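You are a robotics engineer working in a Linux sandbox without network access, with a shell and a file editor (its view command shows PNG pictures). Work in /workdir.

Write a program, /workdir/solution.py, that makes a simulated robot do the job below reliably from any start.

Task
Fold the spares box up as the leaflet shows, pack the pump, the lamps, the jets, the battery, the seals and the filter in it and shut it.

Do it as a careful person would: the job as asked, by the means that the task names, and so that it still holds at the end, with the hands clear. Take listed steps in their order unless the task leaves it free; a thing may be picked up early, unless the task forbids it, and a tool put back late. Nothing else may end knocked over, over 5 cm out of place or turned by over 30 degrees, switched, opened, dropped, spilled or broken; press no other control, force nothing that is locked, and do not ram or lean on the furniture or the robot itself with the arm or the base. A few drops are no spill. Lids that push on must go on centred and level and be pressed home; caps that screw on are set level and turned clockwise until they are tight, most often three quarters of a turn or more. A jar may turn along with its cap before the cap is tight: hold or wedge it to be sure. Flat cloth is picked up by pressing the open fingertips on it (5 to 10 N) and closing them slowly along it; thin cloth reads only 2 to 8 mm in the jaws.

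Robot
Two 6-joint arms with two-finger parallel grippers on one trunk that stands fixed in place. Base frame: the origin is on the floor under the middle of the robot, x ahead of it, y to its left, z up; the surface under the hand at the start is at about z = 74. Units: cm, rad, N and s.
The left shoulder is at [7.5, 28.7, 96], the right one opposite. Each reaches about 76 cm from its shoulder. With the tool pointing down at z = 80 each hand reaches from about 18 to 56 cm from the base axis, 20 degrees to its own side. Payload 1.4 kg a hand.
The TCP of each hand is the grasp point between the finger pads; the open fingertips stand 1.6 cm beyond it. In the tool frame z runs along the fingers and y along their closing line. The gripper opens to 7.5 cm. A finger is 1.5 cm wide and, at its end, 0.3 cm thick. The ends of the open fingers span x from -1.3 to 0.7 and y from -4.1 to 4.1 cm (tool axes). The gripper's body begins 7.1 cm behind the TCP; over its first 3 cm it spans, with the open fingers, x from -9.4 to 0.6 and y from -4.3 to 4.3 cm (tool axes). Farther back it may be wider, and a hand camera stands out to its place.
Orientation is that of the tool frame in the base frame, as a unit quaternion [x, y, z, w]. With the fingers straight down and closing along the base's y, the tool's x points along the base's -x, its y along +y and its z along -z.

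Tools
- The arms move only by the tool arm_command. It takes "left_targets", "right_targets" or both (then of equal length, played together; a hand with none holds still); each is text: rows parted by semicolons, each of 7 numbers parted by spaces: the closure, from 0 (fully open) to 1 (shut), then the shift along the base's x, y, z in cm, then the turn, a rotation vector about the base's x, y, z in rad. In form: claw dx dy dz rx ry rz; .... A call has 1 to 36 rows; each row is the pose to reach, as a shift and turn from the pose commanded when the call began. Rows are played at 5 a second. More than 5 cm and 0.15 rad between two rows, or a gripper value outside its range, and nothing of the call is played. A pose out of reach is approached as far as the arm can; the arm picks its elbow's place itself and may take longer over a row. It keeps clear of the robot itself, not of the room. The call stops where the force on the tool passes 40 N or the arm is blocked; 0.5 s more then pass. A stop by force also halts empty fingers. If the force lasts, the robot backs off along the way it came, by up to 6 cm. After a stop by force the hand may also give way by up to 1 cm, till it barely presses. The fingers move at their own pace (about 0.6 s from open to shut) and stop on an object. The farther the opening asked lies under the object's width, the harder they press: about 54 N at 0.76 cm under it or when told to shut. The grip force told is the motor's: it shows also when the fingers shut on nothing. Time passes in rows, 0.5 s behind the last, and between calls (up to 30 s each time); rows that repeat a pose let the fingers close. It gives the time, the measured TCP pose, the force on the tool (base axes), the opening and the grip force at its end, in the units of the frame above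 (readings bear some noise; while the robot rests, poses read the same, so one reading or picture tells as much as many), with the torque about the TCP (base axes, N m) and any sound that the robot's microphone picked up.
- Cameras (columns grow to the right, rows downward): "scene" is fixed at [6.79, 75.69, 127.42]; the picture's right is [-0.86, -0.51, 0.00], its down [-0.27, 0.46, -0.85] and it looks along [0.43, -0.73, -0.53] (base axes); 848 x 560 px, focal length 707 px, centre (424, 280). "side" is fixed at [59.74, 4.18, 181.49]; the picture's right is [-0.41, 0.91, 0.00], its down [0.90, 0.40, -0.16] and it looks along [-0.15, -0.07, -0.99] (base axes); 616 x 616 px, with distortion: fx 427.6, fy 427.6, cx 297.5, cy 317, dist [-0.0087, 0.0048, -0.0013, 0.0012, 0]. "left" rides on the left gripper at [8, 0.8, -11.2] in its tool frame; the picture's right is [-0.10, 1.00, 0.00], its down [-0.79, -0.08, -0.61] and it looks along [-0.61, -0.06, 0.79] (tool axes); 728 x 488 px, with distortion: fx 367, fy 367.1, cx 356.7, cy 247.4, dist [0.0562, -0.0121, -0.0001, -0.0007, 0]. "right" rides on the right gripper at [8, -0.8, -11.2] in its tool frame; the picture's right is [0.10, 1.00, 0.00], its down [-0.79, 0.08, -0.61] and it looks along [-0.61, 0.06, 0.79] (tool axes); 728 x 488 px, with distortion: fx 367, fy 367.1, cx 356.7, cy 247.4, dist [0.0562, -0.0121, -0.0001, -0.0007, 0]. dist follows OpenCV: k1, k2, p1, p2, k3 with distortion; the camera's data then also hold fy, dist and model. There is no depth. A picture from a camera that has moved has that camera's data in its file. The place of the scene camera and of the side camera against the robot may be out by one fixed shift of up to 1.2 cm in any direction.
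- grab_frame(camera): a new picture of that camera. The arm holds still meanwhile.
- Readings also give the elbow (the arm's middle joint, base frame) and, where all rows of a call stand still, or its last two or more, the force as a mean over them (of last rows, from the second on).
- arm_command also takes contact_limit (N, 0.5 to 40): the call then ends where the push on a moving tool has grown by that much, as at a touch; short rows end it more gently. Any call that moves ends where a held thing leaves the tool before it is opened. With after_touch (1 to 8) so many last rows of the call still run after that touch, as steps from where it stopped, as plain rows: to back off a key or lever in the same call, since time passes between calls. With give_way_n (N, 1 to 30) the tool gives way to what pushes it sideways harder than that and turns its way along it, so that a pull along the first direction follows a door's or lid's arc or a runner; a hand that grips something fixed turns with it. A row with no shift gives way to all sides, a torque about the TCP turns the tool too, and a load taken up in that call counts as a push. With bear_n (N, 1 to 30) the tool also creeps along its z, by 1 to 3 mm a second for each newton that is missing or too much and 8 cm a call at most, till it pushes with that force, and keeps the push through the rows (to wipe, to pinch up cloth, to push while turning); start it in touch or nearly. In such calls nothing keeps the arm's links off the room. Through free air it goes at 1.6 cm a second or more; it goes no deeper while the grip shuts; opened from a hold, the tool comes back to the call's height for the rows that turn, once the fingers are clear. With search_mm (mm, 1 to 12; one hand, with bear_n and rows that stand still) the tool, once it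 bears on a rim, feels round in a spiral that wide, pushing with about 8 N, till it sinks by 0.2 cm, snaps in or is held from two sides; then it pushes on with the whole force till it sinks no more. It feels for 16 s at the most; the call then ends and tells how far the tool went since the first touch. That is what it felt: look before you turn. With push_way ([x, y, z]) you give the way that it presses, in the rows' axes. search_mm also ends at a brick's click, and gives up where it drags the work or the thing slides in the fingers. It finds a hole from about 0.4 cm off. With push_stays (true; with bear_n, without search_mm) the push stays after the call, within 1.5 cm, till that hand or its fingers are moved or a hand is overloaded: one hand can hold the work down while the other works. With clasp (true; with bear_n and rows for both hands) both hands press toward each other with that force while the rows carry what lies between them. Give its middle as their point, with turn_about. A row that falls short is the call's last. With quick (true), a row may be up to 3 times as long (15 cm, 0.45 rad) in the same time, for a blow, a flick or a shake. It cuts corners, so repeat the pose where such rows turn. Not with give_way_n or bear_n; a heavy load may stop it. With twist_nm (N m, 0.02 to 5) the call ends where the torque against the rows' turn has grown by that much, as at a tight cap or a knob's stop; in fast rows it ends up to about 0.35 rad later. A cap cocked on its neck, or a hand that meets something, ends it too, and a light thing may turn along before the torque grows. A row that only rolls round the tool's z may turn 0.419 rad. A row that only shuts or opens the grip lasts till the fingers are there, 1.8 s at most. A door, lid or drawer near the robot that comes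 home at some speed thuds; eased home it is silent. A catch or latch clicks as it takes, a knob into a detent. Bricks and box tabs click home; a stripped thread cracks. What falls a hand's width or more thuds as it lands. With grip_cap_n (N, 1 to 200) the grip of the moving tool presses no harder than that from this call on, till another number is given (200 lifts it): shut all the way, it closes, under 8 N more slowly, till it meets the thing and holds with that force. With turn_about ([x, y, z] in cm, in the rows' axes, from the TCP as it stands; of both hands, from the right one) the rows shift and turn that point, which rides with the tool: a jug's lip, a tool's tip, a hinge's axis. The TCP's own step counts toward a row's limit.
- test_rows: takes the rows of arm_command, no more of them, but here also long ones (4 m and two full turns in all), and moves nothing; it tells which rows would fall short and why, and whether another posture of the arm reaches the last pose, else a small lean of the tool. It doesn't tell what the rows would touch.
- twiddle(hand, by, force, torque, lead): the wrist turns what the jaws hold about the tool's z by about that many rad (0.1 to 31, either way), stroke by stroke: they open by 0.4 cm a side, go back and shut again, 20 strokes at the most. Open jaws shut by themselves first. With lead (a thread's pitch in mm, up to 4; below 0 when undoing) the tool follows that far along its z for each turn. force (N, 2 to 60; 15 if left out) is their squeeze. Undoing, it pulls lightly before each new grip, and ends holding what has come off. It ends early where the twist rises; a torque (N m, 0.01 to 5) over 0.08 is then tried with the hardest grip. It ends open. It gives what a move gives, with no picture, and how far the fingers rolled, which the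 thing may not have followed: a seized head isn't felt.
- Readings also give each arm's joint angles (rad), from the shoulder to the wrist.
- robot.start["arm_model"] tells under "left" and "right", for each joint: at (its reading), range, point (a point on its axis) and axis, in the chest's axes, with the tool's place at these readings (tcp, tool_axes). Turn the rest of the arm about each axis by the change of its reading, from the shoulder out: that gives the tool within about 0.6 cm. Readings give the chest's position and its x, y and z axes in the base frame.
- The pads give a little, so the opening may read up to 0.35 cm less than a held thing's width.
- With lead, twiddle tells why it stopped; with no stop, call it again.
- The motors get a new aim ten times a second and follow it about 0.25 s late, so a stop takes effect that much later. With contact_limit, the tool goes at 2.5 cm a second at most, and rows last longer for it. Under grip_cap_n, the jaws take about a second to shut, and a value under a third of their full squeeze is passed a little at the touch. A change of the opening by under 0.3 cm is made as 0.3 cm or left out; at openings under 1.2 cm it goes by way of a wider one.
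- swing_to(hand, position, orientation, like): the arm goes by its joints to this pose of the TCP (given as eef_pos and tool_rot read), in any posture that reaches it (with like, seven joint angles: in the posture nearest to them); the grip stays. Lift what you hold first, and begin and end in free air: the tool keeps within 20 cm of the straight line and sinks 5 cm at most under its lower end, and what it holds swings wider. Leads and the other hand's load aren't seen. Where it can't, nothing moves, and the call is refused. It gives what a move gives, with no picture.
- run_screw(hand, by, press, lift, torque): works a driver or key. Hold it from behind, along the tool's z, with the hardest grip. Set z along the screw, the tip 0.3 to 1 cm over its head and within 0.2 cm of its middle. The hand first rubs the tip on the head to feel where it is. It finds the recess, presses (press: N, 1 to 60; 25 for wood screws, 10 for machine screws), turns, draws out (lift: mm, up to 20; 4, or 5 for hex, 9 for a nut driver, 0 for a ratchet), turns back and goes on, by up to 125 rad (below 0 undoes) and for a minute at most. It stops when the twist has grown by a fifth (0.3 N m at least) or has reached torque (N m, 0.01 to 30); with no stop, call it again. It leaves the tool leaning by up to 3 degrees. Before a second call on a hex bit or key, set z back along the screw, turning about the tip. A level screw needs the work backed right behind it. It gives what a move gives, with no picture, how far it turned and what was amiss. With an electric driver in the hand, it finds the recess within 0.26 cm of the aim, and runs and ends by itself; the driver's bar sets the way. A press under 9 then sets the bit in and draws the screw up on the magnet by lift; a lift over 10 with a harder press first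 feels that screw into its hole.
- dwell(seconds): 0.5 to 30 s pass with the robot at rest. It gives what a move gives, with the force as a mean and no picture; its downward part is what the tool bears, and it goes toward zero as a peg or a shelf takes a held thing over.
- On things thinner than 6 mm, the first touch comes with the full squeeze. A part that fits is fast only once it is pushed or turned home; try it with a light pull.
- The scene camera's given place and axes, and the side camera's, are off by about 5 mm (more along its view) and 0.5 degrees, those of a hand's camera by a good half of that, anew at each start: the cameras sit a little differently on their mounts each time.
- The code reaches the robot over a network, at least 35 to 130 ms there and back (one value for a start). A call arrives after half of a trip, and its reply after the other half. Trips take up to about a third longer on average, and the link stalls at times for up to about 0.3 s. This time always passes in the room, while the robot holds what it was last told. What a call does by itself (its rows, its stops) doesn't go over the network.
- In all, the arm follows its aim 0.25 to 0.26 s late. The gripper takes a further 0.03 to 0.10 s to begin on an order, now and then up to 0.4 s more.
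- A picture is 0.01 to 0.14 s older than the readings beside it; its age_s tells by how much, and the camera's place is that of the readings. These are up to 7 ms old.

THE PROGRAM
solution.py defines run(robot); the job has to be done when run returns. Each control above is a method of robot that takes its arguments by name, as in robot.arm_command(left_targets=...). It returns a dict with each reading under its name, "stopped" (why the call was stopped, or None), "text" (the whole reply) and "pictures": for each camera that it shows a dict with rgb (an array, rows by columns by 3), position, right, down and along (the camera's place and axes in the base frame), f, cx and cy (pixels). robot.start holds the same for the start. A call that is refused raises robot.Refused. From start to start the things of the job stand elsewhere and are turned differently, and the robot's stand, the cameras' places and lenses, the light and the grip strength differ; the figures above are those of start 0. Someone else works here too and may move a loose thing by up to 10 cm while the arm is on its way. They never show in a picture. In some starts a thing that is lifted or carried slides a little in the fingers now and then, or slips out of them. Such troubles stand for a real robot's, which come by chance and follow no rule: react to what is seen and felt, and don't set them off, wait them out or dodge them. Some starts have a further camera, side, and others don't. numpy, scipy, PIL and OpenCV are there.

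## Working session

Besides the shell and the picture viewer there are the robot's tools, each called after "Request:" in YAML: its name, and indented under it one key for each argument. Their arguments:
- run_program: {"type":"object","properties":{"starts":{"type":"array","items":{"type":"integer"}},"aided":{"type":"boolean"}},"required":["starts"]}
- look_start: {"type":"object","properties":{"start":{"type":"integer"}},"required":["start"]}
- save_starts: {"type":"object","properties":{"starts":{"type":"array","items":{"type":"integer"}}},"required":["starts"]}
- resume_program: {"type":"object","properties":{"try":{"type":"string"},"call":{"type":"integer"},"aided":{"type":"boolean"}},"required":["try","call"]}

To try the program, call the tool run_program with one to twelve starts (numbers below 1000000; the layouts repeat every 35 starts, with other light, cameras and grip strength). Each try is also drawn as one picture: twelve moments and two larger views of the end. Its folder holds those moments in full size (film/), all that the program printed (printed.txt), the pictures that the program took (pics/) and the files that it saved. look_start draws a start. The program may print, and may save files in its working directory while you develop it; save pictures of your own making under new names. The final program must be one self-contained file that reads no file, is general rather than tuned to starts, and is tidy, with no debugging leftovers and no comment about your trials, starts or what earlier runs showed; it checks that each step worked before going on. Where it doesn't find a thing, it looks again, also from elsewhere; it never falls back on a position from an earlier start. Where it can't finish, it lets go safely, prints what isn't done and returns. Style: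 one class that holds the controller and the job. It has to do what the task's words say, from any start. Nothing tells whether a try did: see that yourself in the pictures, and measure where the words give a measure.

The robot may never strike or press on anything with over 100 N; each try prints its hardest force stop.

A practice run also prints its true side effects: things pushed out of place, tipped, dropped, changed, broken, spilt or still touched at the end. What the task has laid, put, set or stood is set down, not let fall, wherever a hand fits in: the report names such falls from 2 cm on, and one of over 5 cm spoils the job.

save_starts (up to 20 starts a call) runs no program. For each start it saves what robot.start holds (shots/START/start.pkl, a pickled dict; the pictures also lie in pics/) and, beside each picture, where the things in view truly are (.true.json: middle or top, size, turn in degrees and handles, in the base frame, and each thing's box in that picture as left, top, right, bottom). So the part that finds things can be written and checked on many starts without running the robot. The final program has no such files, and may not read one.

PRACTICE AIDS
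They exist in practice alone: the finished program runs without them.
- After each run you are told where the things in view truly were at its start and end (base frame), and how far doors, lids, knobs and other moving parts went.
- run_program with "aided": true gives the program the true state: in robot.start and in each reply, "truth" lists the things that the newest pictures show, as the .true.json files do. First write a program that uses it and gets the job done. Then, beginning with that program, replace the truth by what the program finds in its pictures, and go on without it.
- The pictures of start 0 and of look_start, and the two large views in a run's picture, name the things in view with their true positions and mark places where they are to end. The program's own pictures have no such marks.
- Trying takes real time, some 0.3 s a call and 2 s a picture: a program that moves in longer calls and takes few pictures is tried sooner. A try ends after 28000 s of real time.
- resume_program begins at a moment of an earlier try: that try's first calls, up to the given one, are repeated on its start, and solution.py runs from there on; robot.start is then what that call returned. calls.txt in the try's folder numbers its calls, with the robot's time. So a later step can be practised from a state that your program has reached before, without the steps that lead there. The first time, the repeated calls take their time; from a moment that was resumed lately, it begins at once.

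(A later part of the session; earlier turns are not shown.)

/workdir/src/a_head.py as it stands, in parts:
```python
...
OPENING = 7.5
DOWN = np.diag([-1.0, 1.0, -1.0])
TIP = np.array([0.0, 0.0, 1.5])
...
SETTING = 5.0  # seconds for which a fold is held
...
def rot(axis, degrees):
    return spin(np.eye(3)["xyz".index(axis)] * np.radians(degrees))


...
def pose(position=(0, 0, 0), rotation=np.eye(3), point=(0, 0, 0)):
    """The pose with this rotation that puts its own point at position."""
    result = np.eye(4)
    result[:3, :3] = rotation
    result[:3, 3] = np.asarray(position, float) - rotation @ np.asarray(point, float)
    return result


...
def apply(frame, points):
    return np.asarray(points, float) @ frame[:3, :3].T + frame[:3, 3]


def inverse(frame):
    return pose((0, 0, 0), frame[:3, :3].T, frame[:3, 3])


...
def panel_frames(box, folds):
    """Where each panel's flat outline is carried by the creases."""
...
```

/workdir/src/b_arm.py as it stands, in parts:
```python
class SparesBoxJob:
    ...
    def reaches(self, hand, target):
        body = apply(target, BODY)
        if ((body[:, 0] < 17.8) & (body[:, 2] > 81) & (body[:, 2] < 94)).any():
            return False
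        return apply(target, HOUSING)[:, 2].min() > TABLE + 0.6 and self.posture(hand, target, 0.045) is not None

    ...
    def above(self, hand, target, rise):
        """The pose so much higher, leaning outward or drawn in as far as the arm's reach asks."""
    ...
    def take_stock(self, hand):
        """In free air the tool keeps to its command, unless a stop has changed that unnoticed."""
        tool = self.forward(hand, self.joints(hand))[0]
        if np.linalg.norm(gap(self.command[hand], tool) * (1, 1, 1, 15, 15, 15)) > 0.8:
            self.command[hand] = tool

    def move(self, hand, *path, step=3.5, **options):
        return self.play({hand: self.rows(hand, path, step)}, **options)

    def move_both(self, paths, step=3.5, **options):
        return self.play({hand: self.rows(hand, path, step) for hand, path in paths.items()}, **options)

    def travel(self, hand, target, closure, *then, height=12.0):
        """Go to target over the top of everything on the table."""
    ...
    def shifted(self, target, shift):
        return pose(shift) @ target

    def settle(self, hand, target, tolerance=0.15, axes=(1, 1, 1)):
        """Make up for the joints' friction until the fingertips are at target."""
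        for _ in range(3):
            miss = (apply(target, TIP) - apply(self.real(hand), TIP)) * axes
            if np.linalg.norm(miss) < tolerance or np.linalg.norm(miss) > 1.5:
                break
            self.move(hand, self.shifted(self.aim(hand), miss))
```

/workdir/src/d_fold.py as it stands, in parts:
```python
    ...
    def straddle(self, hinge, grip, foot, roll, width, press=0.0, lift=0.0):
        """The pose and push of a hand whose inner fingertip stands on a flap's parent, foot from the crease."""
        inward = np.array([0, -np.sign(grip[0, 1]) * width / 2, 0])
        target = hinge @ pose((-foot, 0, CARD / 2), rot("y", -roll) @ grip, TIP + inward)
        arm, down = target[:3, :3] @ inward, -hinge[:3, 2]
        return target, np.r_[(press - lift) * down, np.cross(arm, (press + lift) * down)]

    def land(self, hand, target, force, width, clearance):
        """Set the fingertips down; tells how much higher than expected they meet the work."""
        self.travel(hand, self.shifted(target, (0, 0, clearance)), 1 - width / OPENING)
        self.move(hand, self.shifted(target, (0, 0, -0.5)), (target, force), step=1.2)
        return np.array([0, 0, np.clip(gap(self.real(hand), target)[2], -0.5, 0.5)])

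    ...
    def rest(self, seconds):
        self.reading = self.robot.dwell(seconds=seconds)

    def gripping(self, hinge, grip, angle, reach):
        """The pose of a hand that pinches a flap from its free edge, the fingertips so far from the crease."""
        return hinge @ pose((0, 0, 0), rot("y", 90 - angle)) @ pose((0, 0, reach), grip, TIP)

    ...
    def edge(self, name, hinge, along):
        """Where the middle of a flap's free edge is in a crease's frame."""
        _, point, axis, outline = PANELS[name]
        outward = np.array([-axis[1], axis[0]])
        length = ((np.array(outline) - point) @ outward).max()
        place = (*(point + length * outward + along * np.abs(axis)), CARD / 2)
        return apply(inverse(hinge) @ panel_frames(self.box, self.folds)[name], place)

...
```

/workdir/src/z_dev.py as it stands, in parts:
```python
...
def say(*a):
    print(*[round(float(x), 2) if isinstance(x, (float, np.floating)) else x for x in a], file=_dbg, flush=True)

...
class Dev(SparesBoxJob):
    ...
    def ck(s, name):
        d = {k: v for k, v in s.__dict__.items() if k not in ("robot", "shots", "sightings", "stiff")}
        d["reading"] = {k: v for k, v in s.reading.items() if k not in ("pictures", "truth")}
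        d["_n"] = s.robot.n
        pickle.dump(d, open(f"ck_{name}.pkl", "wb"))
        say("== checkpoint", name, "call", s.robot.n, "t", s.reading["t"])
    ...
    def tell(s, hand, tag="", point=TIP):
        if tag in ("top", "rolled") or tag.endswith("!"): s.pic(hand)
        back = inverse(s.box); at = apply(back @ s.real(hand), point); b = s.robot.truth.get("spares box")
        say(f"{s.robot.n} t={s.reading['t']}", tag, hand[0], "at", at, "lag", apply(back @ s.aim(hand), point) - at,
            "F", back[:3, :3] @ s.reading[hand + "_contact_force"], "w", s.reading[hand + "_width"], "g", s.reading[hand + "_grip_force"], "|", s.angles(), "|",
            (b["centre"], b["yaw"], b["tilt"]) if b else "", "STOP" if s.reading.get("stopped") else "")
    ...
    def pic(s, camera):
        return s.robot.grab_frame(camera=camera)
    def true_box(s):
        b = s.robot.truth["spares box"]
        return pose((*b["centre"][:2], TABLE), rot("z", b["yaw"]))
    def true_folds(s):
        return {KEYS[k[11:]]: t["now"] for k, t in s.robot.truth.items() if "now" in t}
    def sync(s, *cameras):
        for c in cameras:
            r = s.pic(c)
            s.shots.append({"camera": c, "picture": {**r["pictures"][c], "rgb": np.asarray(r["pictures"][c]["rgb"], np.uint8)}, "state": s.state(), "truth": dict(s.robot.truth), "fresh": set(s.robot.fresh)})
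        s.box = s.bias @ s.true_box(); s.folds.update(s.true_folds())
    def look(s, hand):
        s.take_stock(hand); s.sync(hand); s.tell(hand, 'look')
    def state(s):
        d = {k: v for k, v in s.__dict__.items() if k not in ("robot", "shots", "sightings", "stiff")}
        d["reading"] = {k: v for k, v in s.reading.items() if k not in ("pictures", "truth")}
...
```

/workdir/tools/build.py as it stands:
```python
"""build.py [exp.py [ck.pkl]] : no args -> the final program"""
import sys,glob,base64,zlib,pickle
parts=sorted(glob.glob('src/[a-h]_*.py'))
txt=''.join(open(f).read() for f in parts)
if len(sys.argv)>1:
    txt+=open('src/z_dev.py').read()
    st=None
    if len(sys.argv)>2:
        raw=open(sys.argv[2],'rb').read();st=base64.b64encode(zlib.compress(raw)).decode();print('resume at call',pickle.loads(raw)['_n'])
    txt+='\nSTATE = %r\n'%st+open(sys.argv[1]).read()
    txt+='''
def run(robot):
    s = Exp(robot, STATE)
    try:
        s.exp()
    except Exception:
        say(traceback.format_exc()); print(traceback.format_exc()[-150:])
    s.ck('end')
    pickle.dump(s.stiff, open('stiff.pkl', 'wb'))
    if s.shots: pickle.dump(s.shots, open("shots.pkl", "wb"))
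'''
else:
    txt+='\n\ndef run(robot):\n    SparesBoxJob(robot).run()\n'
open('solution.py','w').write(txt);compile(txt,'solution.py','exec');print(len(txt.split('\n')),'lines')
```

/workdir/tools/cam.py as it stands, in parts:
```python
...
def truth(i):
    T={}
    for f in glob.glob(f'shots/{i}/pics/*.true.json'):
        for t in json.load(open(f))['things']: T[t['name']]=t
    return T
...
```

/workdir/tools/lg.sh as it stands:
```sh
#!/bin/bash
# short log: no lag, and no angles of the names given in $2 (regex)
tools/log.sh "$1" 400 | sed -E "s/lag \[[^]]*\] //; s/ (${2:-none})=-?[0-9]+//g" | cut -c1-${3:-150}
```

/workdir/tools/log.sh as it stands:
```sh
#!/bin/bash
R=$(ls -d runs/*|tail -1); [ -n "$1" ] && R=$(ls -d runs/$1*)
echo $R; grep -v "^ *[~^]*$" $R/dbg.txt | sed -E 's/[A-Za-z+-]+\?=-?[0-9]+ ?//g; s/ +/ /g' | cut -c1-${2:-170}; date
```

View /workdir/start0/pics/000_scene.png

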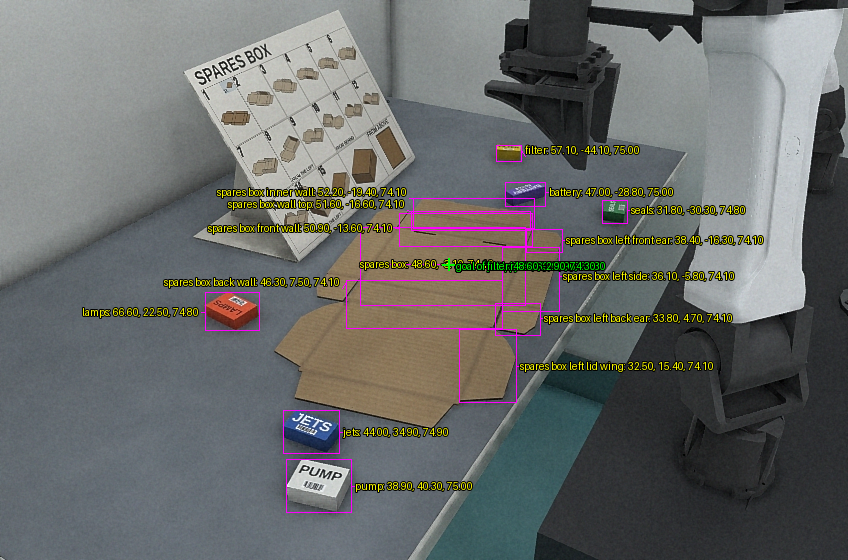

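```bash
cd /workdir && ls tmp | head -50; ls runs/064_start10 runs/064_start10/film; cat shots/10/pics/*scene*.true.json | head -c 3000
```

```text
a.png
b.png
blk.py
cs.pkl
m.png
m1.png
m2.png
r1.py
r2.py
t.py
runs/064_start10:
calls.txt
ck_end.pkl
ck_half.pkl
ck_near.pkl
dbg.txt
film
film.png
pics
printed.txt
shots.pkl
solution.py
stiff.pkl

runs/064_start10/film:
00_858s.png
01_882s.png
02_883s.png
03_885s.png
04_887s.png
05_888s.png
06_890s.png
07_891s.png
08_895s.png
09_903s.png
10_905s.png
11_916s.png
{"time_s": 0.0, "things": [{"name": "spares box", "centre": [34.9, 1.3, 74.1], "size": [20.3, 16.3, 0.3], "yaw": -9.0, "tilt": 0, "foot_top_z": [74.0, 74.3], "box": [367, 299, 513, 345]}, {"name": "pump", "centre": [64.8, 42.1, 75.0], "size": [5.0, 3.6, 2.0], "yaw": -92.0, "tilt": 0, "foot_top_z": [74.0, 76.0], "box": [91, 382, 148, 419]}, {"name": "spares box inside", "top": [34.9, 1.5, 74.3], "size": [17.6, 12.6], "yaw": -9.0}, {"name": "lamps", "centre": [21.8, 36.0, 74.8], "size": [5.6, 4.0, 1.7], "yaw": 100.0, "tilt": 0, "foot_top_z": [74.0, 75.7], "box": [464, 404, 502, 444]}, {"name": "jets", "centre": [48.6, 41.2, 74.9], "size": [5.2, 2.6, 1.8], "yaw": -56.0, "tilt": 0, "foot_top_z": [74.0, 75.8], "box": [231, 396, 258, 434]}, {"name": "battery", "centre": [47.7, -23.5, 75.0], "size": [7.0, 2.2, 2.0], "yaw": -49.0, "tilt": 0, "foot_top_z": [74.0, 76.0], "box": [401, 265, 423, 283]}, {"name": "seals", "centre": [22.6, -26.4, 74.8], "size": [4.4, 3.4, 1.7], "yaw": 124.0, "tilt": 0, "foot_top_z": [74.0, 75.7], "box": [519, 272, 544, 286]}, {"name": "filter", "centre": [32.2, -39.1, 75.0], "size": [4.6, 2.4, 2.1], "yaw": -131.0, "tilt": 0, "foot_top_z": [74.0, 76.1], "box": [484, 255, 506, 268]}, {"name": "spares box left back ear", "centre": [23.9, 13.9, 74.1],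 "handles": [[25.2, 16.0, 74.1]], "moves": "turns", "axis": [0.99, -0.15, 0.0], "pivot": [23.3, 11.0, 74.1], "now": 0.0, "shut_open": [90.0, 0.0], "box": [473, 344, 517, 364]}, {"name": "spares box back wall", "centre": [36.5, 12.0, 74.1], "moves": "turns", "axis": [0.99, -0.15, 0.0], "pivot": [36.1, 9.4, 74.1], "now": -0.0, "shut_open": [90.0, 0.0], "box": [350, 326, 484, 358]}, {"name": "spares box left lid wing", "centre": [26.5, 24.3, 74.1], "handles": [[25.1, 25.8, 74.1]], "moves": "turns", "axis": [0.15, 0.99, 0.0], "pivot": [28.5, 23.7, 74.1], "now": 0.0, "shut_open": [90.0, 0.0], "box": [429, 358, 486, 401]}, {"name": "spares box lid", "centre": [38.1, 22.2, 74.1], "moves": "turns", "axis": [0.99, -0.15, 0.0], "pivot": [36.9, 14.6, 74.1], "now": 0.0, "shut_open": [90.0, 0.0], "box": [294, 337, 469, 402]}, {"name": "spares box left side", "centre": [22.2, 3.3, 74.1], "moves": "turns", "axis": [0.15, 0.99, 0.0], "pivot": [24.9, 2.9, 74.1], "now": 0.0, "shut_open": [90.0, 0.0], "box": [485, 313, 543, 350]}, {"name": "spares box lid flap", "centre": [39.6, 32.0, 74.1], "handles": [[39.8, 33.4, 74.1]], "moves": "turns", "axis": [0.99, -0.15, 0.0], "pivot": [39.2, 29.8, 74.1], "now": 0.0, "shut_open": [90.0, 0.0], "box": [285, 375, 422, 416]}, {"name": "spares box right back ear", "centre": [49.2, 10.0, 74.1], "handles": [[49.1, 12.3, 74.1]], "moves": "turns", "axis": [0.99, -0.15, 0.0], "pivot": [48.8, 7.1, 74.1], "now": 0.0, "shut_open": [90.0, 0.0], "box": [327, 321, 366, 338]}, {"name": "spares box right lid wing", "centre": [49.7, 20.8, 74.1], "handles": [[51.6, 21.8, 74.1]], "moves": "turns", "axis": [-0.15, -0.99, 0.0], "pivot": [47.7, 20.8, 74.1], "now": 0.0, "shut_open": [90
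```

```bash
cd /workdir
cat > exp/x27.py <<'E'
class Exp(Dev):
    def lifting(s,back,lid,flap,grip,force=0):
        folds={**s.folds,'back':back,'lid':lid}
        keep=s.folds;s.folds=folds;hinge=s.hinge('flap',0);s.folds=keep
        return s.gripping(hinge,grip,flap,1.5),force*hinge[:3,2]
    def exp(s):
        h='left';s.take_stock(h);s.take_stock('right');s.move(h,pose((34,34,96),DOWN))
        up=s.box@pose((0,-7.8,3.2),DOWN,TIP)
        s.travel('right',s.above('right',up,4.5),0.5,up);s.move('right',1,grip_cap_n=40)
        goal=pose((39,4,74),rot('z',-5));there=goal@inverse(s.box)@up
        s.move('right',there,step=2);s.move('right',0.5,there,there,s.above('right',there,5.5));s.look('right')
        T=s.box@pose((0,-7.75,5.62),rot('x',45)@DOWN,TIP+(0,-0.3,0.1))
        s.travel('right',s.shifted(T,(0,0,1.0)),0.97,height=9);s.settle('right',s.shifted(T,(0,0,1.0)))
        s.move('right',s.shifted(T,(0,0,-.3)),(T,s.box[:3,:3]@(0,2,-14)),step=1.2);s.tell('right','hold!')
        s.ck('held')
        hinge=s.hinge('flap',0);edge=s.edge('flap',hinge,0)
        best=None
        for lean in (0,12,24):
            for flip in (1,-1):
                grip=rot('z',90*flip)@rot('y',-lean)@DOWN
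                ok=[s.reaches(h,s.lifting(b,0,f,grip)[0]) for b,f in ((0,90),(0,106),(20,85),(40,70),(50,65),(60,62),(70,62),(80,62))]
                say(lean,flip,ok)
                if best is None or sum(ok)>best[0]+0.5:best=(sum(ok),grip)
        grip=best[1]
        at=lambda *a:s.straddle(hinge,grip,0,*a)
        wide=edge[0]+0.9
        s.land(h,*at(0,wide,14,-4),wide,2+edge[2])
        path=[]
        for w in np.linspace(wide,0.3,7)[1:]: path+=[1-w/OPENING,at(0,w,14,-4)]
        s.move(h,*path,1,at(0,0.3,8),step=1,grip_cap_n=30);s.rest(.6);s.tell(h,'pinch!')
        s.move(h,at(16,0.3,6),step=1.5);s.rest(SETTING);s.tell(h,'top')
        s.ck('pinched')
E
python3 tools/build.py exp/x27.py runs/066_start10/ck_flap.pkl
```

```text
resume at call 428
1070 lines
```

Request:
resume_program:
  try: "runs/066_start10"
  call: 428
  aided: true

```text
start 10: the program ran to its end; ended at 777 s after 18 calls; force stops 0; side effects: spares box front is still touched; spares box roll is still touched; spares box lid is still touched; spares box flap is still touched; picture: runs/067_start10/film.png
truly, at the start (base frame, cm): spares box middle [34.9, 1.3, 74.1], turned -9.0 degrees; pump middle [64.8, 42.1, 75.0], turned -92.0 degrees; spares box inside top [34.9, 1.5, 74.3], turned -9.0 degrees; lamps middle [21.8, 36.0, 74.8], turned 100.0 degrees; jets middle [48.6, 41.2, 74.9], turned -56.0 degrees; battery middle [47.7, -23.5, 75.0], turned -49.0 degrees; seals middle [22.6, -26.4, 74.8], turned 124.0 degrees; filter middle [32.2, -39.1, 75.0], turned -131.0 degrees; spares box left back ear middle [23.9, 13.9, 74.1], turned to 0.0 degrees (shut 90.0, open 0.0); spares box back wall middle [36.5, 12.0, 74.1], turned to -0.0 degrees (shut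 90.0, open 0.0); spares box left lid wing middle [26.5, 24.3, 74.1], turned to 0.0 degrees (shut 90.0, open 0.0); spares box lid middle [38.1, 22.2, 74.1], turned to 0.0 degrees (shut 90.0, open 0.0); spares box left side middle [22.2, 3.3, 74.1], turned to 0.0 degrees (shut 90.0, open 0.0); spares box lid flap middle [39.6, 32.0, 74.1], turned to 0.0 degrees (shut 90.0, open 0.0); spares box right back ear middle [49.2, 10.0, 74.1], turned to 0.0 degrees (shut 90.0, open 0.0); spares box right lid wing middle [49.7, 20.8, 74.1], turned to 0.0 degrees (shut 90.0, open 0.0)
truly, at the end (base frame, cm): spares box middle [39.2, 3.5, 74.1], turned -5.0 degrees; pump middle [64.8, 42.1, 75.0], turned -92.0 degrees; spares box inside top [39.2, 3.7, 74.3], turned -5.0 degrees; lamps middle [21.8, 36.0, 74.8], turned 100.0 degrees; jets middle [48.6, 41.2, 74.9], turned -56.0 degrees; battery middle [48.1, -23.8, 75.0], turned -53.0 degrees; seals middle [22.6, -26.4, 74.8], turned 124.0 degrees; filter middle [32.2, -39.1, 75.0], turned -131.0 degrees; spares box lid flap middle [41.5, 31.7, 76.3], turned to 102.5 degrees (shut 90.0, open 0.0); spares box wall top middle [38.5, -4.3, 79.5], turned to 84.8 degrees (shut 90.0, open 0.0); spares box front wall middle [38.5, -4.6, 76.8], turned to 89.5 degrees (shut 90.0, open 0.0); spares box inner wall middle [38.6, -3.9, 76.9], turned to 94.3 degrees (shut 90.0, open 0.0); spares box lid middle [40.9, 24.6, 74.1], turned to 0.0 degrees (shut 90.0, open 0.0); spares box left lid wing middle [31.3, 25.7, 76.2], turned to 91.5 degrees (shut 90.0, open 0.0); spares box right lid wing middle [50.7, 24.1, 76.2], turned to 87.5 degrees (shut 90.0, open 0.0); spares box right side middle [49.3, 2.7, 76.8], turned to 88.9 degrees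 (shut 90.0, open 0.0)
truly, parts that move: spares box left back ear turns from 90 (shut) to 0 (open) degrees: 0 at the start, 0 to 86.9 on the way, 86.8 at the end; spares box back wall turns from 90 (shut) to 0 (open) degrees: -0 at the start, -0.1 to -0 on the way, -0 at the end; spares box left lid wing turns from 90 (shut) to 0 (open) degrees: 0 at the start, 0 to 91.6 on the way, 91.5 at the end; spares box lid turns from 90 (shut) to 0 (open) degrees: 0 at the start, -0.1 to 0.1 on the way, 0 at the end; spares box left side turns from 90 (shut) to 0 (open) degrees: 0 at the start, 0 to 89 on the way, 88.9 at the end; spares box lid flap turns from 90 (shut) to 0 (open) degrees: 0 at the start, 0 to 102.5 on the way, 102.5 at the end; spares box right back ear turns from 90 (shut) to 0 (open) degrees: 0 at the start, 0 to 87.1 on the way, 87 at the end; spares box right lid wing turns from 90 (shut) to 0 (open) degrees: 0 at the start, 0 to 87.6 on the way, 87.5 at the end
```

```bash
cd /workdir && tools/lg.sh "" 'top|in|fr|S.|F.|B.' 170
```

```text
runs/067_start10
434 t=755.9 look r at [-0.21 -7.31 8.19] F [-0.37 -0.33 -1.4 ] w 3.8 g 0.2 | | ([39.2, 3.5, 74.1], -5.0, 0) 
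438 t=760.9 hold! r at [-0.01 -7.59 5.59] F [-0.29 -1.33 13.6 ] w 0.26 g 0.0 | | ([39.2, 3.5, 74.1], -5.0, 0) 
== checkpoint held call 438 t 760.9
0 1 [False, False, False, False, False, False, False, False]
0 -1 [True, True, True, True, True, False, False, False]
12 1 [False, False, False, False, False, False, False, False]
12 -1 [True, True, True, True, True, True, False, False]
24 1 [False, False, False, False, False, False, False, False]
24 -1 [True, True, True, True, True, True, True, False]
443 t=769.8 pinch! l at [-0.04 28.84 0.7 ] F [0.26 0.52 6.6 ] w 0.23 g 30.7 | flap=88 W+=88 W-=92 | ([39.2, 3.5, 74.1], -5.0, 0) 
446 t=776.9 top l at [-0.01 28.67 0.86] F [0.93 0.88 5.5 ] w 0.23 g 30.8 | flap=102 W+=88 W-=92 | ([39.2, 3.5, 74.1], -5.0, 0) 
== checkpoint pinched call 446 t 776.9
== checkpoint end call 446 t 776.9
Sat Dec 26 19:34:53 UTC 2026
```

```bash
cd /workdir && cat > exp/x28.py <<'E'
class Exp(Dev):
    def lifting(s,back,lid,flap,grip,force=0):
        folds={**s.folds,'back':back,'lid':lid}
        keep=s.folds;s.folds=folds;hinge=s.hinge('flap',0);s.folds=keep
        return s.gripping(hinge,grip,flap,0.5),force*hinge[:3,2]
    def nudging(s,back,lid,force=2.0):
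        frame=panel_frames(s.box,{**s.folds,'back':back,'lid':lid})['lid']
        total=back+lid;lean=np.interp(total,(40,120),(45,58))
        up=s.box[:3,:3]@rot('x',max(lean,total))[:,1]
        R=s.box[:3,:3]@rot('x',lean-90)@rot('z',90)@DOWN
        return pose(apply(frame,(0,28.85,0))-2.5*up,R,TIP+(0.65,0,0)),force*frame[:3,2]
    def exp(s):
        h='left';grip=rot('z',-90)@rot('y',-24)@DOWN
        arc=[s.lifting(b,0,f,grip,F) for b,f,F in ((0,100,0),(10,92,.5),(20,85,1),(30,77,1.2),(40,70,1.3),(50,65,1.4),(60,62,1.5),(70,62,1.5))]
        s.move(h,*arc[:5],step=2.5);s.tell(h,'up!');s.move(h,*arc[5:],step=2.5);s.rest(3);s.pic('scene');s.tell(h,'top')
        s.move(h,arc[6],arc[5],arc[4][0],s.lifting(30,0,62,grip)[0],step=2.5);s.tell(h,'down!')
        T=s.lifting(28,0,62,grip)[0]
        s.move(h,0.5,T,T,T@pose((0,0,-6)),step=2.5);s.sync(h,'scene');s.tell(h,'free')
        s.ck('lifted')
        b,l=s.folds['back'],s.folds['lid']
        T=s.nudging(b,l)[0];out=s.shifted(T,s.box[:3,:3]@(0,4.5,-0.5))
        s.travel(h,s.above(h,out,10),0.3,height=22);s.move(h,out);s.move(h,T,step=1.5);s.tell(h,'under!')
        s.move(h,*[s.nudging(b,l) for b,l in ((30,6),(45,10),(60,10),(75,10),(88,10),(90,22),(90,35),(90,50))],step=2.5);s.pic('scene');s.tell(h,'l50!')
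        s.ck('half')
E
python3 tools/build.py exp/x28.py runs/067_start10/ck_pinched.pkl
```

```text
resume at call 446
1062 lines
```

Request:
resume_program:
  try: "runs/067_start10"
  call: 446
  aided: true

```text
start 10: the program ran to its end; ended at 798 s after 18 calls; force stops 1, the hardest at 40 N; side effects: spare jets is still touched; picture: runs/068_start10/film.png
truly, at the start (base frame, cm): spares box middle [34.9, 1.3, 74.1], turned -9.0 degrees; pump middle [64.8, 42.1, 75.0], turned -92.0 degrees; spares box inside top [34.9, 1.5, 74.3], turned -9.0 degrees; lamps middle [21.8, 36.0, 74.8], turned 100.0 degrees; jets middle [48.6, 41.2, 74.9], turned -56.0 degrees; battery middle [47.7, -23.5, 75.0], turned -49.0 degrees; seals middle [22.6, -26.4, 74.8], turned 124.0 degrees; filter middle [32.2, -39.1, 75.0], turned -131.0 degrees; spares box left back ear middle [23.9, 13.9, 74.1], turned to 0.0 degrees (shut 90.0, open 0.0); spares box back wall middle [36.5, 12.0, 74.1], turned to -0.0 degrees (shut 90.0, open 0.0); spares box left lid wing middle [26.5, 24.3, 74.1], turned to 0.0 degrees (shut 90.0, open 0.0); spares box lid middle [38.1, 22.2, 74.1], turned to 0.0 degrees (shut 90.0, open 0.0); spares box left side middle [22.2, 3.3, 74.1], turned to 0.0 degrees (shut 90.0, open 0.0); spares box lid flap middle [39.6, 32.0, 74.1], turned to 0.0 degrees (shut 90.0, open 0.0); spares box right back ear middle [49.2, 10.0, 74.1], turned to 0.0 degrees (shut 90.0, open 0.0); spares box right lid wing middle [49.7, 20.8, 74.1], turned to 0.0 degrees (shut 90.0, open 0.0)
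truly, at the end (base frame, cm): spares box middle [39.2, 3.7, 74.1], turned -5.0 degrees; pump middle [64.8, 42.1, 75.0], turned -92.0 degrees; spares box inside top [39.2, 3.8, 74.3], turned -5.0 degrees; lamps middle [21.8, 36.0, 74.8], turned 100.0 degrees; jets middle [49.3, 39.7, 74.9], turned -56.0 degrees; battery middle [48.1, -23.8, 75.0], turned -53.0 degrees; seals middle [22.6, -26.4, 74.8], turned 124.0 degrees; filter middle [32.2, -39.1, 75.0], turned -131.0 degrees; spares box wall top middle [38.5, -4.2, 79.5], turned to 84.9 degrees (shut 90.0, open 0.0); spares box front wall middle [38.5, -4.5, 76.8], turned to 89.5 degrees (shut 90.0, open 0.0); spares box inner wall middle [38.6, -3.8, 76.9], turned to 94.3 degrees (shut 90.0, open 0.0); spares box lid flap middle [41.6, 31.1, 84.2], turned to 59.0 degrees (shut 90.0, open 0.0); spares box lid middle [40.9, 23.7, 79.1], turned to -0.3 degrees (shut 90.0, open 0.0); spares box right side middle [49.4, 2.8, 76.8], turned to 89.0 degrees (shut 90.0, open 0.0); spares box left side middle [29.0, 4.5, 76.8], turned to 89.0 degrees (shut 90.0, open 0.0); spares box right lid wing middle [50.7, 22.4, 81.1], turned to 87.5 degrees (shut 90.0, open 0.0)
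truly, parts that move: spares box left back ear turns from 90 (shut) to 0 (open) degrees: 0 at the start, 0 to 86.8 on the way, 86.8 at the end; spares box back wall turns from 90 (shut) to 0 (open) degrees: -0 at the start, -0.1 to -0 on the way, -0 at the end; spares box left lid wing turns from 90 (shut) to 0 (open) degrees: 0 at the start, 0 to 91.6 on the way, 91.5 at the end; spares box lid turns from 90 (shut) to 0 (open) degrees: 0 at the start, -0.3 to 13.7 on the way, -0.3 at the end; spares box left side turns from 90 (shut) to 0 (open) degrees: 0 at the start, 0 to 89 on the way, 89 at the end; spares box lid flap turns from 90 (shut) to 0 (open) degrees: 0 at the start, 0 to 102.5 on the way, 59 at the end; spares box right back ear turns from 90 (shut) to 0 (open) degrees: 0 at the start, 0 to 87 on the way, 87 at the end; spares box right lid wing turns from 90 (shut) to 0 (open) degrees: 0 at the start, 0 to 87.6 on the way, 87.5 at the end
```

```bash
cd /workdir && tools/lg.sh "" 'top|in|fr|S.|F.|B.' 170
```

```text
runs/068_start10
448 t=779.7 up! l at [ 0.24 24.25 14.53] F [-1.53 2.68 -1.1 ] w 0.23 g 31.4 | flap=69 lid=14 W-=92 W+=88 | ([39.2, 3.6, 74.7], -5.0, 4) 
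452 t=785.1 top l at [ 0.25 15.17 20.96] F [-0.13 0.39 0.5 ] w 0.23 g 30.9 | flap=59 lid=12 W-=92 W+=88 | ([39.2, 3.6, 74.5], -5.0, 3) 
454 t=787.7 down! l at [ 0.14 25.93 11.81] F [ 3.84 -0.28 -0.1 ] w 0.23 g 31.1 | flap=60 lid=2 W-=92 W+=88 | ([39.2, 3.6, 74.2], -5.0, 1) 
457 t=789.3 free l at [-2.58 26.31 16.15] F [ 0.67 0.36 -1.1 ] w 3.72 g 0.1 | flap=59 W-=92 | ([39.2, 3.6, 74.2], -5.0, 0) 
== checkpoint lifted call 457 t 789.3
461 t=796.8 under! l at [ 0.82 31.34 1.32] F [-3.89 11.72 19.5 ] w 5.23 g 0.1 | flap=59 W+=88 | ([39.2, 3.6, 74.2], -5.0, 0) 
 ! stopped 462 stopped in row 2 (left hand): the force on the tool passed its limit at 40 N (the readings are from after the stop); the commanded pose is now the mea
464 t=797.8 l50! l at [ 0.6 30.54 1.54] F [-1.12 0.21 2.1 ] w 5.23 g 0.1 | flap=59 W+=88 | ([39.2, 3.7, 74.1], -5.0, 0) STOP
== checkpoint half call 464 t 797.8
== checkpoint end call 464 t 797.8
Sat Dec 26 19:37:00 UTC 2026
```

```bash
cd /workdir && python3 - <<'E'
import re
p='src/z_dev.py';t=open(p).read()
t=t.replace("""s.box = s.bias @ s.true_box(); s.folds.update(s.true_folds())
""","""s.box = s.bias @ s.true_box(); s.folds.update(s.true_folds())
        if "spares box lid" in s.robot.fresh and "spares box back wall" not in s.robot.fresh:
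            c = apply(inverse(s.true_box()), s.robot.truth["spares box lid"]["centre"])
            s.folds["back"] = min(np.arange(0, 100, 0.5), key=lambda b: np.linalg.norm(apply(panel_frames(np.eye(4), {**s.folds, "back": b})["lid"], (0, 21.11, 0.15)) - c))
""")
open(p,'w').write(t)
p='exp/x28.py';t=open(p).read()
i=t.index("    def exp(s):")
t=t[:i]+'''    def shoe(s,lean,force,width=0.25):
        T=s.box@pose((0,-7.75,5.62),rot('x',lean)@DOWN,TIP+(0,-0.3-width/2,0.1))
        return [1-width/OPENING,(T,s.box[:3,:3]@force)]
    def exp(s):
        h='left';r='right'
        s.sync(h);say(s.folds['back'])
        b,l=22,0
        T=s.nudging(b,l)[0];out=s.shifted(T,s.box[:3,:3]@(0,4.5,-0.5))
        s.travel(h,s.above(h,out,10),0.3,height=22);s.move(h,out);s.move(h,T,step=1.5);s.tell(h,'under!')
        s.move(h,*[s.nudging(b,l) for b,l in ((30,6),(45,10),(60,10),(75,10),(88,10),(90,22),(90,35),(90,50))],step=2.5);s.pic('scene');s.tell(h,'l50!')
        s.move(r,*s.shoe(58,(0,1,-14)),step=1.5);s.tell(r,'lean!')
        s.ck('half')
        for l in (60,66,70):
            s.move(h,s.nudging(90,l,2.5),step=2);s.pic('scene');s.tell(h,'l%d!'%l)
        s.ck('landed')
        for lean,F,l in ((45,2,66),(35,4,64),(25,5,63),(16,6,62)):
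            s.move_both({r:s.shoe(lean,(0,F*.5,-14)),h:[s.nudging(90,l,3+F*.3)]},step=1.5);s.pic('scene');s.tell(r,'lean%d!'%lean);s.tell(h)
        s.ck('rolled')
        for l,F in ((66,7),(70,9),(74,9),(78,9),(82,9)):
            s.move(h,s.nudging(90,l,F),step=1.5);s.pic('scene');s.tell(h,'l%d!'%l);s.tell(r)
'''
open('exp/x29.py','w').write(t)
E
python3 tools/build.py exp/x29.py runs/068_start10/ck_lifted.pkl
```

```text
resume at call 457
1072 lines
```

Request:
resume_program:
  try: "runs/068_start10"
  call: 457
  aided: true

```text
start 10: the program ran to its end; ended at 815 s after 46 calls; force stops 0; side effects: spares box lid is still touched; spares box flap is still touched; picture: runs/069_start10/film.png
truly, at the start (base frame, cm): spares box middle [34.9, 1.3, 74.1], turned -9.0 degrees; pump middle [64.8, 42.1, 75.0], turned -92.0 degrees; spares box inside top [34.9, 1.5, 74.3], turned -9.0 degrees; lamps middle [21.8, 36.0, 74.8], turned 100.0 degrees; jets middle [48.6, 41.2, 74.9], turned -56.0 degrees; battery middle [47.7, -23.5, 75.0], turned -49.0 degrees; seals middle [22.6, -26.4, 74.8], turned 124.0 degrees; filter middle [32.2, -39.1, 75.0], turned -131.0 degrees; spares box left back ear middle [23.9, 13.9, 74.1], turned to 0.0 degrees (shut 90.0, open 0.0); spares box back wall middle [36.5, 12.0, 74.1], turned to -0.0 degrees (shut 90.0, open 0.0); spares box left lid wing middle [26.5, 24.3, 74.1], turned to 0.0 degrees (shut 90.0, open 0.0); spares box lid middle [38.1, 22.2, 74.1], turned to 0.0 degrees (shut 90.0, open 0.0); spares box left side middle [22.2, 3.3, 74.1], turned to 0.0 degrees (shut 90.0, open 0.0); spares box lid flap middle [39.6, 32.0, 74.1], turned to 0.0 degrees (shut 90.0, open 0.0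); spares box right back ear middle [49.2, 10.0, 74.1], turned to 0.0 degrees (shut 90.0, open 0.0); spares box right lid wing middle [49.7, 20.8, 74.1], turned to 0.0 degrees (shut 90.0, open 0.0)
truly, at the end (base frame, cm): spares box middle [39.2, 3.8, 74.1], turned -6.0 degrees; pump middle [64.8, 42.1, 75.0], turned -92.0 degrees; spares box inside top [39.2, 4.0, 74.3], turned -6.0 degrees; lamps middle [21.8, 36.0, 74.8], turned 100.0 degrees; jets middle [48.6, 41.2, 74.9], turned -56.0 degrees; battery middle [48.1, -23.8, 75.0], turned -53.0 degrees; seals middle [22.6, -26.4, 74.8], turned 124.0 degrees; filter middle [32.2, -39.1, 75.0], turned -131.0 degrees; spares box wall top middle [38.4, -4.0, 79.5], turned to 86.9 degrees (shut 90.0, open 0.0); spares box lid flap middle [38.5, -3.2, 82.0], turned to 83.3 degrees (shut 90.0, open 0.0); spares box front wall middle [38.4, -4.3, 76.8], turned to 89.5 degrees (shut 90.0, open 0.0); spares box lid middle [39.3, 4.9, 81.7], turned to 75.1 degrees (shut 90.0, open 0.0); spares box right lid wing middle [48.9, 3.0, 79.9], turned to 87.5 degrees (shut 90.0, open 0.0); spares box left lid wing middle [29.6, 5.0, 79.9], turned to 91.4 degrees (shut 90.0, open 0.0); spares box right side middle [49.3, 2.8, 76.8], turned to 89.0 degrees (shut 90.0, open 0.0); spares box back wall middle [40.0, 12.1, 76.8], turned to 87.4 degrees (shut 90.0, open 0.0)
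truly, parts that move: spares box left back ear turns from 90 (shut) to 0 (open) degrees: 0 at the start, 0 to 0 on the way, 0 at the end; spares box back wall turns from 90 (shut) to 0 (open) degrees: -0 at the start, -0 to 90.5 on the way, 87.4 at the end; spares box left lid wing turns from 90 (shut) to 0 (open) degrees: 0 at the start, 0 to 91.5 on the way, 91.4 at the end; spares box lid turns from 90 (shut) to 0 (open) degrees: 0 at the start, -0.3 to 75.1 on the way, 75.1 at the end; spares box left side turns from 90 (shut) to 0 (open) degrees: 0 at the start, 0 to 89 on the way, 89 at the end; spares box lid flap turns from 90 (shut) to 0 (open) degrees: 0 at the start, 0 to 102.5 on the way, 83.3 at the end; spares box right back ear turns from 90 (shut) to 0 (open) degrees: 0 at the start, 0 to 0 on the way, 0 at the end; spares box right lid wing turns from 90 (shut) to 0 (open) degrees: 0 at the start, 0 to 87.5 on the way, 87.5 at the end
```

```bash
cd /workdir && tools/lg.sh "" 'top|in|fr|S.|F.|B.|W.' 170
```

```text
runs/069_start10
23.5
462 t=796.8 under! l at [-0.23 26.24 5.79] F [ 0.95 1.89 -1. ] w 5.23 g 0.0 | flap=59 | ([39.2, 3.6, 74.1], -5.0, 0) 
465 t=800.8 l50! l at [ 0.27 -1.08 14.37] F [0.01 1.1 2.6 ] w 5.23 g 0.1 | flap=59 lid=47 | ([39.2, 3.6, 74.2], -5.0, 1) 
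467 t=802.3 lean! r at [ 0.08 -7.86 5.44] F [-0.43 -2.04 14.8 ] w 0.23 g 0.1 | flap=59 lid=47 | ([39.2, 3.6, 74.2], -5.0, 0) 
== checkpoint half call 467 t 802.3
470 t=803.4 l60! l at [ 0.17 -2.35 12.51] F [0.18 0.22 2.5 ] w 5.23 g 0.1 | flap=59 lid=57 | ([39.2, 3.6, 74.1], -5.0, 0) 
473 t=804.2 l66! l at [ 0.14 -2.96 11.3 ] F [-0.37 0.77 2. ] w 5.23 g 0.0 | flap=59 lid=64 bk=90 | ([39.2, 3.6, 74.1], -5.0, 0) 
476 t=805.1 l70! l at [ 0.01 -3.31 10.34] F [0.27 0.42 1.8 ] w 5.23 g 0.0 | flap=59 lid=68 | ([39.2, 3.6, 74.1], -5.0, 0) 
== checkpoint landed call 476 t 805.1
479 t=806.4 lean45! r at [-0.19 -7.88 5.35] F [-0.16 -0.51 11.8 ] w 0.16 g 0.0 | flap=59 lid=71 bk=88 | ([39.2, 3.6, 74.1], -5.0, 0) 
479 t=806.4 l at [-0.19 -2.98 10.42] F [-0.63 3.96 4.5 ] w 5.23 g 0.0 | flap=59 lid=71 bk=88 | ([39.2, 3.6, 74.1], -5.0, 0) 
482 t=807.7 lean35! r at [-0.13 -7.84 5.41] F [ 0.38 -3.28 12.3 ] w 0.18 g 0.0 | flap=64 lid=72 bk=85 | ([39.2, 3.6, 74.1], -5.0, 0) 
482 t=807.7 l at [-0.17 -2.62 10.68] F [-0.57 3.16 5. ] w 5.23 g 0.1 | flap=64 lid=72 bk=85 | ([39.2, 3.6, 74.1], -5.0, 0) 
485 t=809.0 lean25! r at [-0.13 -7.82 5.43] F [ 0.47 -3.17 12.9 ] w 0.23 g 0.0 | flap=73 lid=70 bk=85 | ([39.2, 3.6, 74.1], -5.0, 0) 
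485 t=809.0 l at [-0.2 -2.5 10.97] F [-1.5 2.28 4.1 ] w 5.23 g 0.3 | flap=73 lid=70 bk=85 | ([39.2, 3.6, 74.1], -5.0, 0) 
488 t=810.1 lean16! r at [-0.13 -7.83 5.4 ] F [-1.83 -4.47 11.7 ] w 0.31 g 0.5 | flap=80 lid=70 bk=85 | ([39.2, 3.6, 74.1], -5.0, 0) 
488 t=810.1 l at [-0.15 -2.34 11.11] F [0.9 0.08 2.4 ] w 5.23 g 0.0 | flap=80 lid=70 bk=85 | ([39.2, 3.6, 74.1], -5.0, 0) 
== checkpoint rolled call 488 t 810.1
491 t=811.0 l66! l at [-0.19 -2.49 10.95] F [-1.02 4.93 7.8 ] w 5.23 g 0.0 | flap=80 lid=70 bk=85 | ([39.2, 3.6, 74.1], -5.0, 0) 
491 t=811.0 r at [-0.08 -7.83 5.47] F [-1.33 -3.32 11.3 ] w 0.31 g 0.3 | flap=80 lid=70 bk=85 | ([39.2, 3.6, 74.1], -5.0, 0) 
494 t=811.9 l70! l at [-0.22 -2.44 10.75] F [-3.48 8.04 13.3 ] w 5.2 g 0.0 | flap=80 lid=70 bk=85 | ([39.2, 3.6, 74.1], -5.0, 0) 
494 t=811.9 r at [-0.08 -7.83 5.47] F [-0.25 -3.03 10.2 ] w 0.31 g 0.1 | flap=80 lid=70 bk=85 | ([39.2, 3.6, 74.1], -5.0, 0) 
497 t=812.8 l74! l at [-0.2 -2.48 10.75] F [-3.54 11.04 18.2 ] w 5.2 g 0.0 | flap=80 lid=70 bk=85 | ([39.2, 3.6, 74.1], -5.0, 0) 
497 t=812.8 r at [-0.08 -7.83 5.47] F [-0.81 -4.68 12.2 ] w 0.31 g 0.1 | flap=80 lid=70 bk=85 | ([39.2, 3.6, 74.1], -5.0, 0) 
500 t=813.7 l78! l at [-0.2 -2.5 10.65] F [-6.44 13.31 21.5 ] w 5.2 g 0.1 | flap=80 lid=70 bk=85 | ([39.2, 3.6, 74.1], -5.0, 0) 
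500 t=813.7 r at [-0.1 -7.87 5.38] F [-0.26 -2.93 11.4 ] w 0.31 g 0.1 | flap=80 lid=70 bk=85 | ([39.2, 3.6, 74.1], -5.0, 0) 
503 t=814.6 l82! l at [ 0.02 -2.7 9.73] F [-0.2 1.19 6.6 ] w 5.23 g 0.1 | flap=84 lid=75 | ([39.2, 3.8, 74.1], -6.0, 0) 
503 t=814.6 r at [-0.11 -7.85 5.39] F [-0.29 -2.53 15. ] w 0.34 g 0.4 | flap=84 lid=75 | ([39.2, 3.8, 74.1], -6.0, 0) 
== checkpoint end call 503 t 814.6
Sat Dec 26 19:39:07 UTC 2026
```

```bash
cd /workdir && ls runs/069_start10/pics | tr '\n' ' '; cat tools/crops.py; python3 tools/crops.py 069 scene 300 130 560 380 4 1.6 3 12
```

```text
528_scene.json 528_scene.png 529_left.json 529_left.png 533_left.json 533_left.png 535_scene.json 535_scene.png 536_left.json 536_left.png 538_right.json 538_right.png 540_scene.json 540_scene.png 541_left.json 541_left.png 543_scene.json 543_scene.png 544_left.json 544_left.png 546_scene.json 546_scene.png 547_left.json 547_left.png 549_scene.json 549_scene.png 550_right.json 550_right.png 552_scene.json 552_scene.png 553_right.json 553_right.png 555_scene.json 555_scene.png 556_right.json 556_right.png 558_scene.json 558_scene.png 559_right.json 559_right.png 561_scene.json 561_scene.png 562_left.json 562_left.png 564_scene.json 564_scene.png 565_left.json 565_left.png 567_scene.json 567_scene.png 568_left.json 568_left.png 570_scene.json 570_scene.png 571_left.json 571_left.png 573_scene.json 573_scene.png 574_left.json 574_left.png """crops.py run cam x0 y0 x1 y1 cols zoom [first last]"""
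import sys,glob
from PIL import Image,ImageDraw
R=sorted(glob.glob('/workdir/runs/%s*'%sys.argv[1]))[-1];box=tuple(map(int,sys.argv[3:7]));cols=int(sys.argv[7]);z=float(sys.argv[8])
F=sorted(glob.glob(R+'/pics/*_%s.png'%sys.argv[2]))
if len(sys.argv)>9:F=F[int(sys.argv[9]):int(sys.argv[10])]
w,h=int((box[2]-box[0])*z),int((box[3]-box[1])*z)
M=Image.new('RGB',(w*cols,h*((len(F)+cols-1)//cols)))
for i,f in enumerate(F):
    im=Image.open(f).convert('RGB').crop(box).resize((w,h),Image.LANCZOS);ImageDraw.Draw(im).text((3,3),f.split('/')[-1],fill='yellow');M.paste(im,(i%cols*w,i//cols*h))
M.save('/workdir/tmp/m.png');print(len(F))
9
```

View /workdir/tmp/m.png

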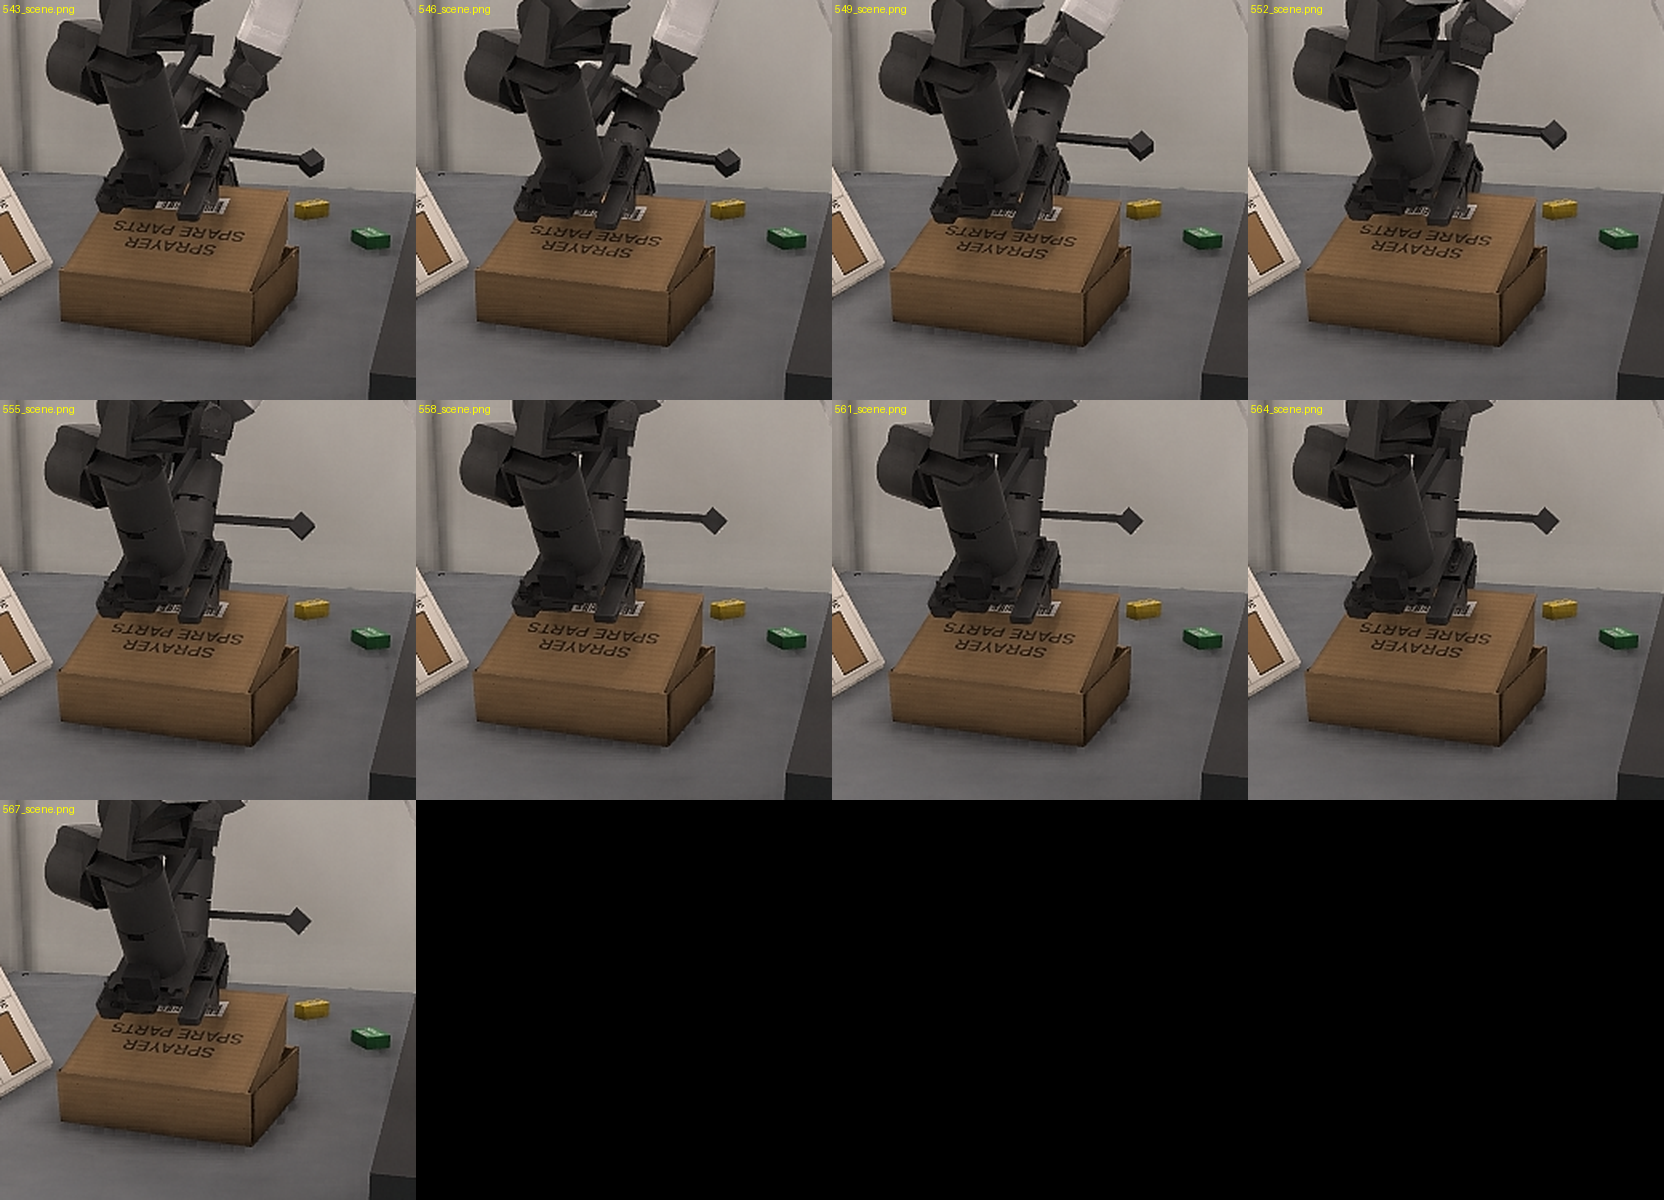

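```bash
cd /workdir && python3 - <<'E'
t=open('exp/x29.py').read()
i=t.index("    def exp(s):")
t=t[:i]+'''    def exp(s):
        h='left';r='right'
        s.move(h,s.nudging(90,75,4),step=1.5);s.tell(h,'ease!')
        for w in (0.8,1.3,1.8,2.3):
            s.move(r,*s.shoe(16,(0,3,-15),w),step=1.5,grip_cap_n=200);s.pic('scene');s.tell(r,'w%.1f!'%w)
        for l,F in ((77,7),(79,8)):
            s.move(h,s.nudging(90,l,F),step=1.5);s.pic('scene');s.tell(h,'l%d!'%l);s.tell(r)
        s.ck('in')
        s.move(r,*s.shoe(25,(0,0,-6)),*s.shoe(30,(0,0,0)),s.shifted(s.shoe(30,(0,0,0))[1][0],(0,-8,5)),step=1.5);s.pic('scene');s.tell(r,'off!')
        for l,F in ((83,8),(87,9),(90,12)):
            s.move(h,s.nudging(90,l,F),step=1.5);s.pic('scene');s.tell(h,'l%d!'%l)
        s.rest(5)
        s.move(h,s.nudging(90,90)[0],s.shifted(s.nudging(90,90)[0],(0,0,8)),step=1.5);s.pic('scene');s.look(h)
        for k in range(3): s.rest(20);s.pic('scene');s.look(h)
'''
open('exp/x30.py','w').write(t)
E
python3 tools/build.py exp/x30.py runs/069_start10/ck_end.pkl
```

```text
resume at call 503
1069 lines
```

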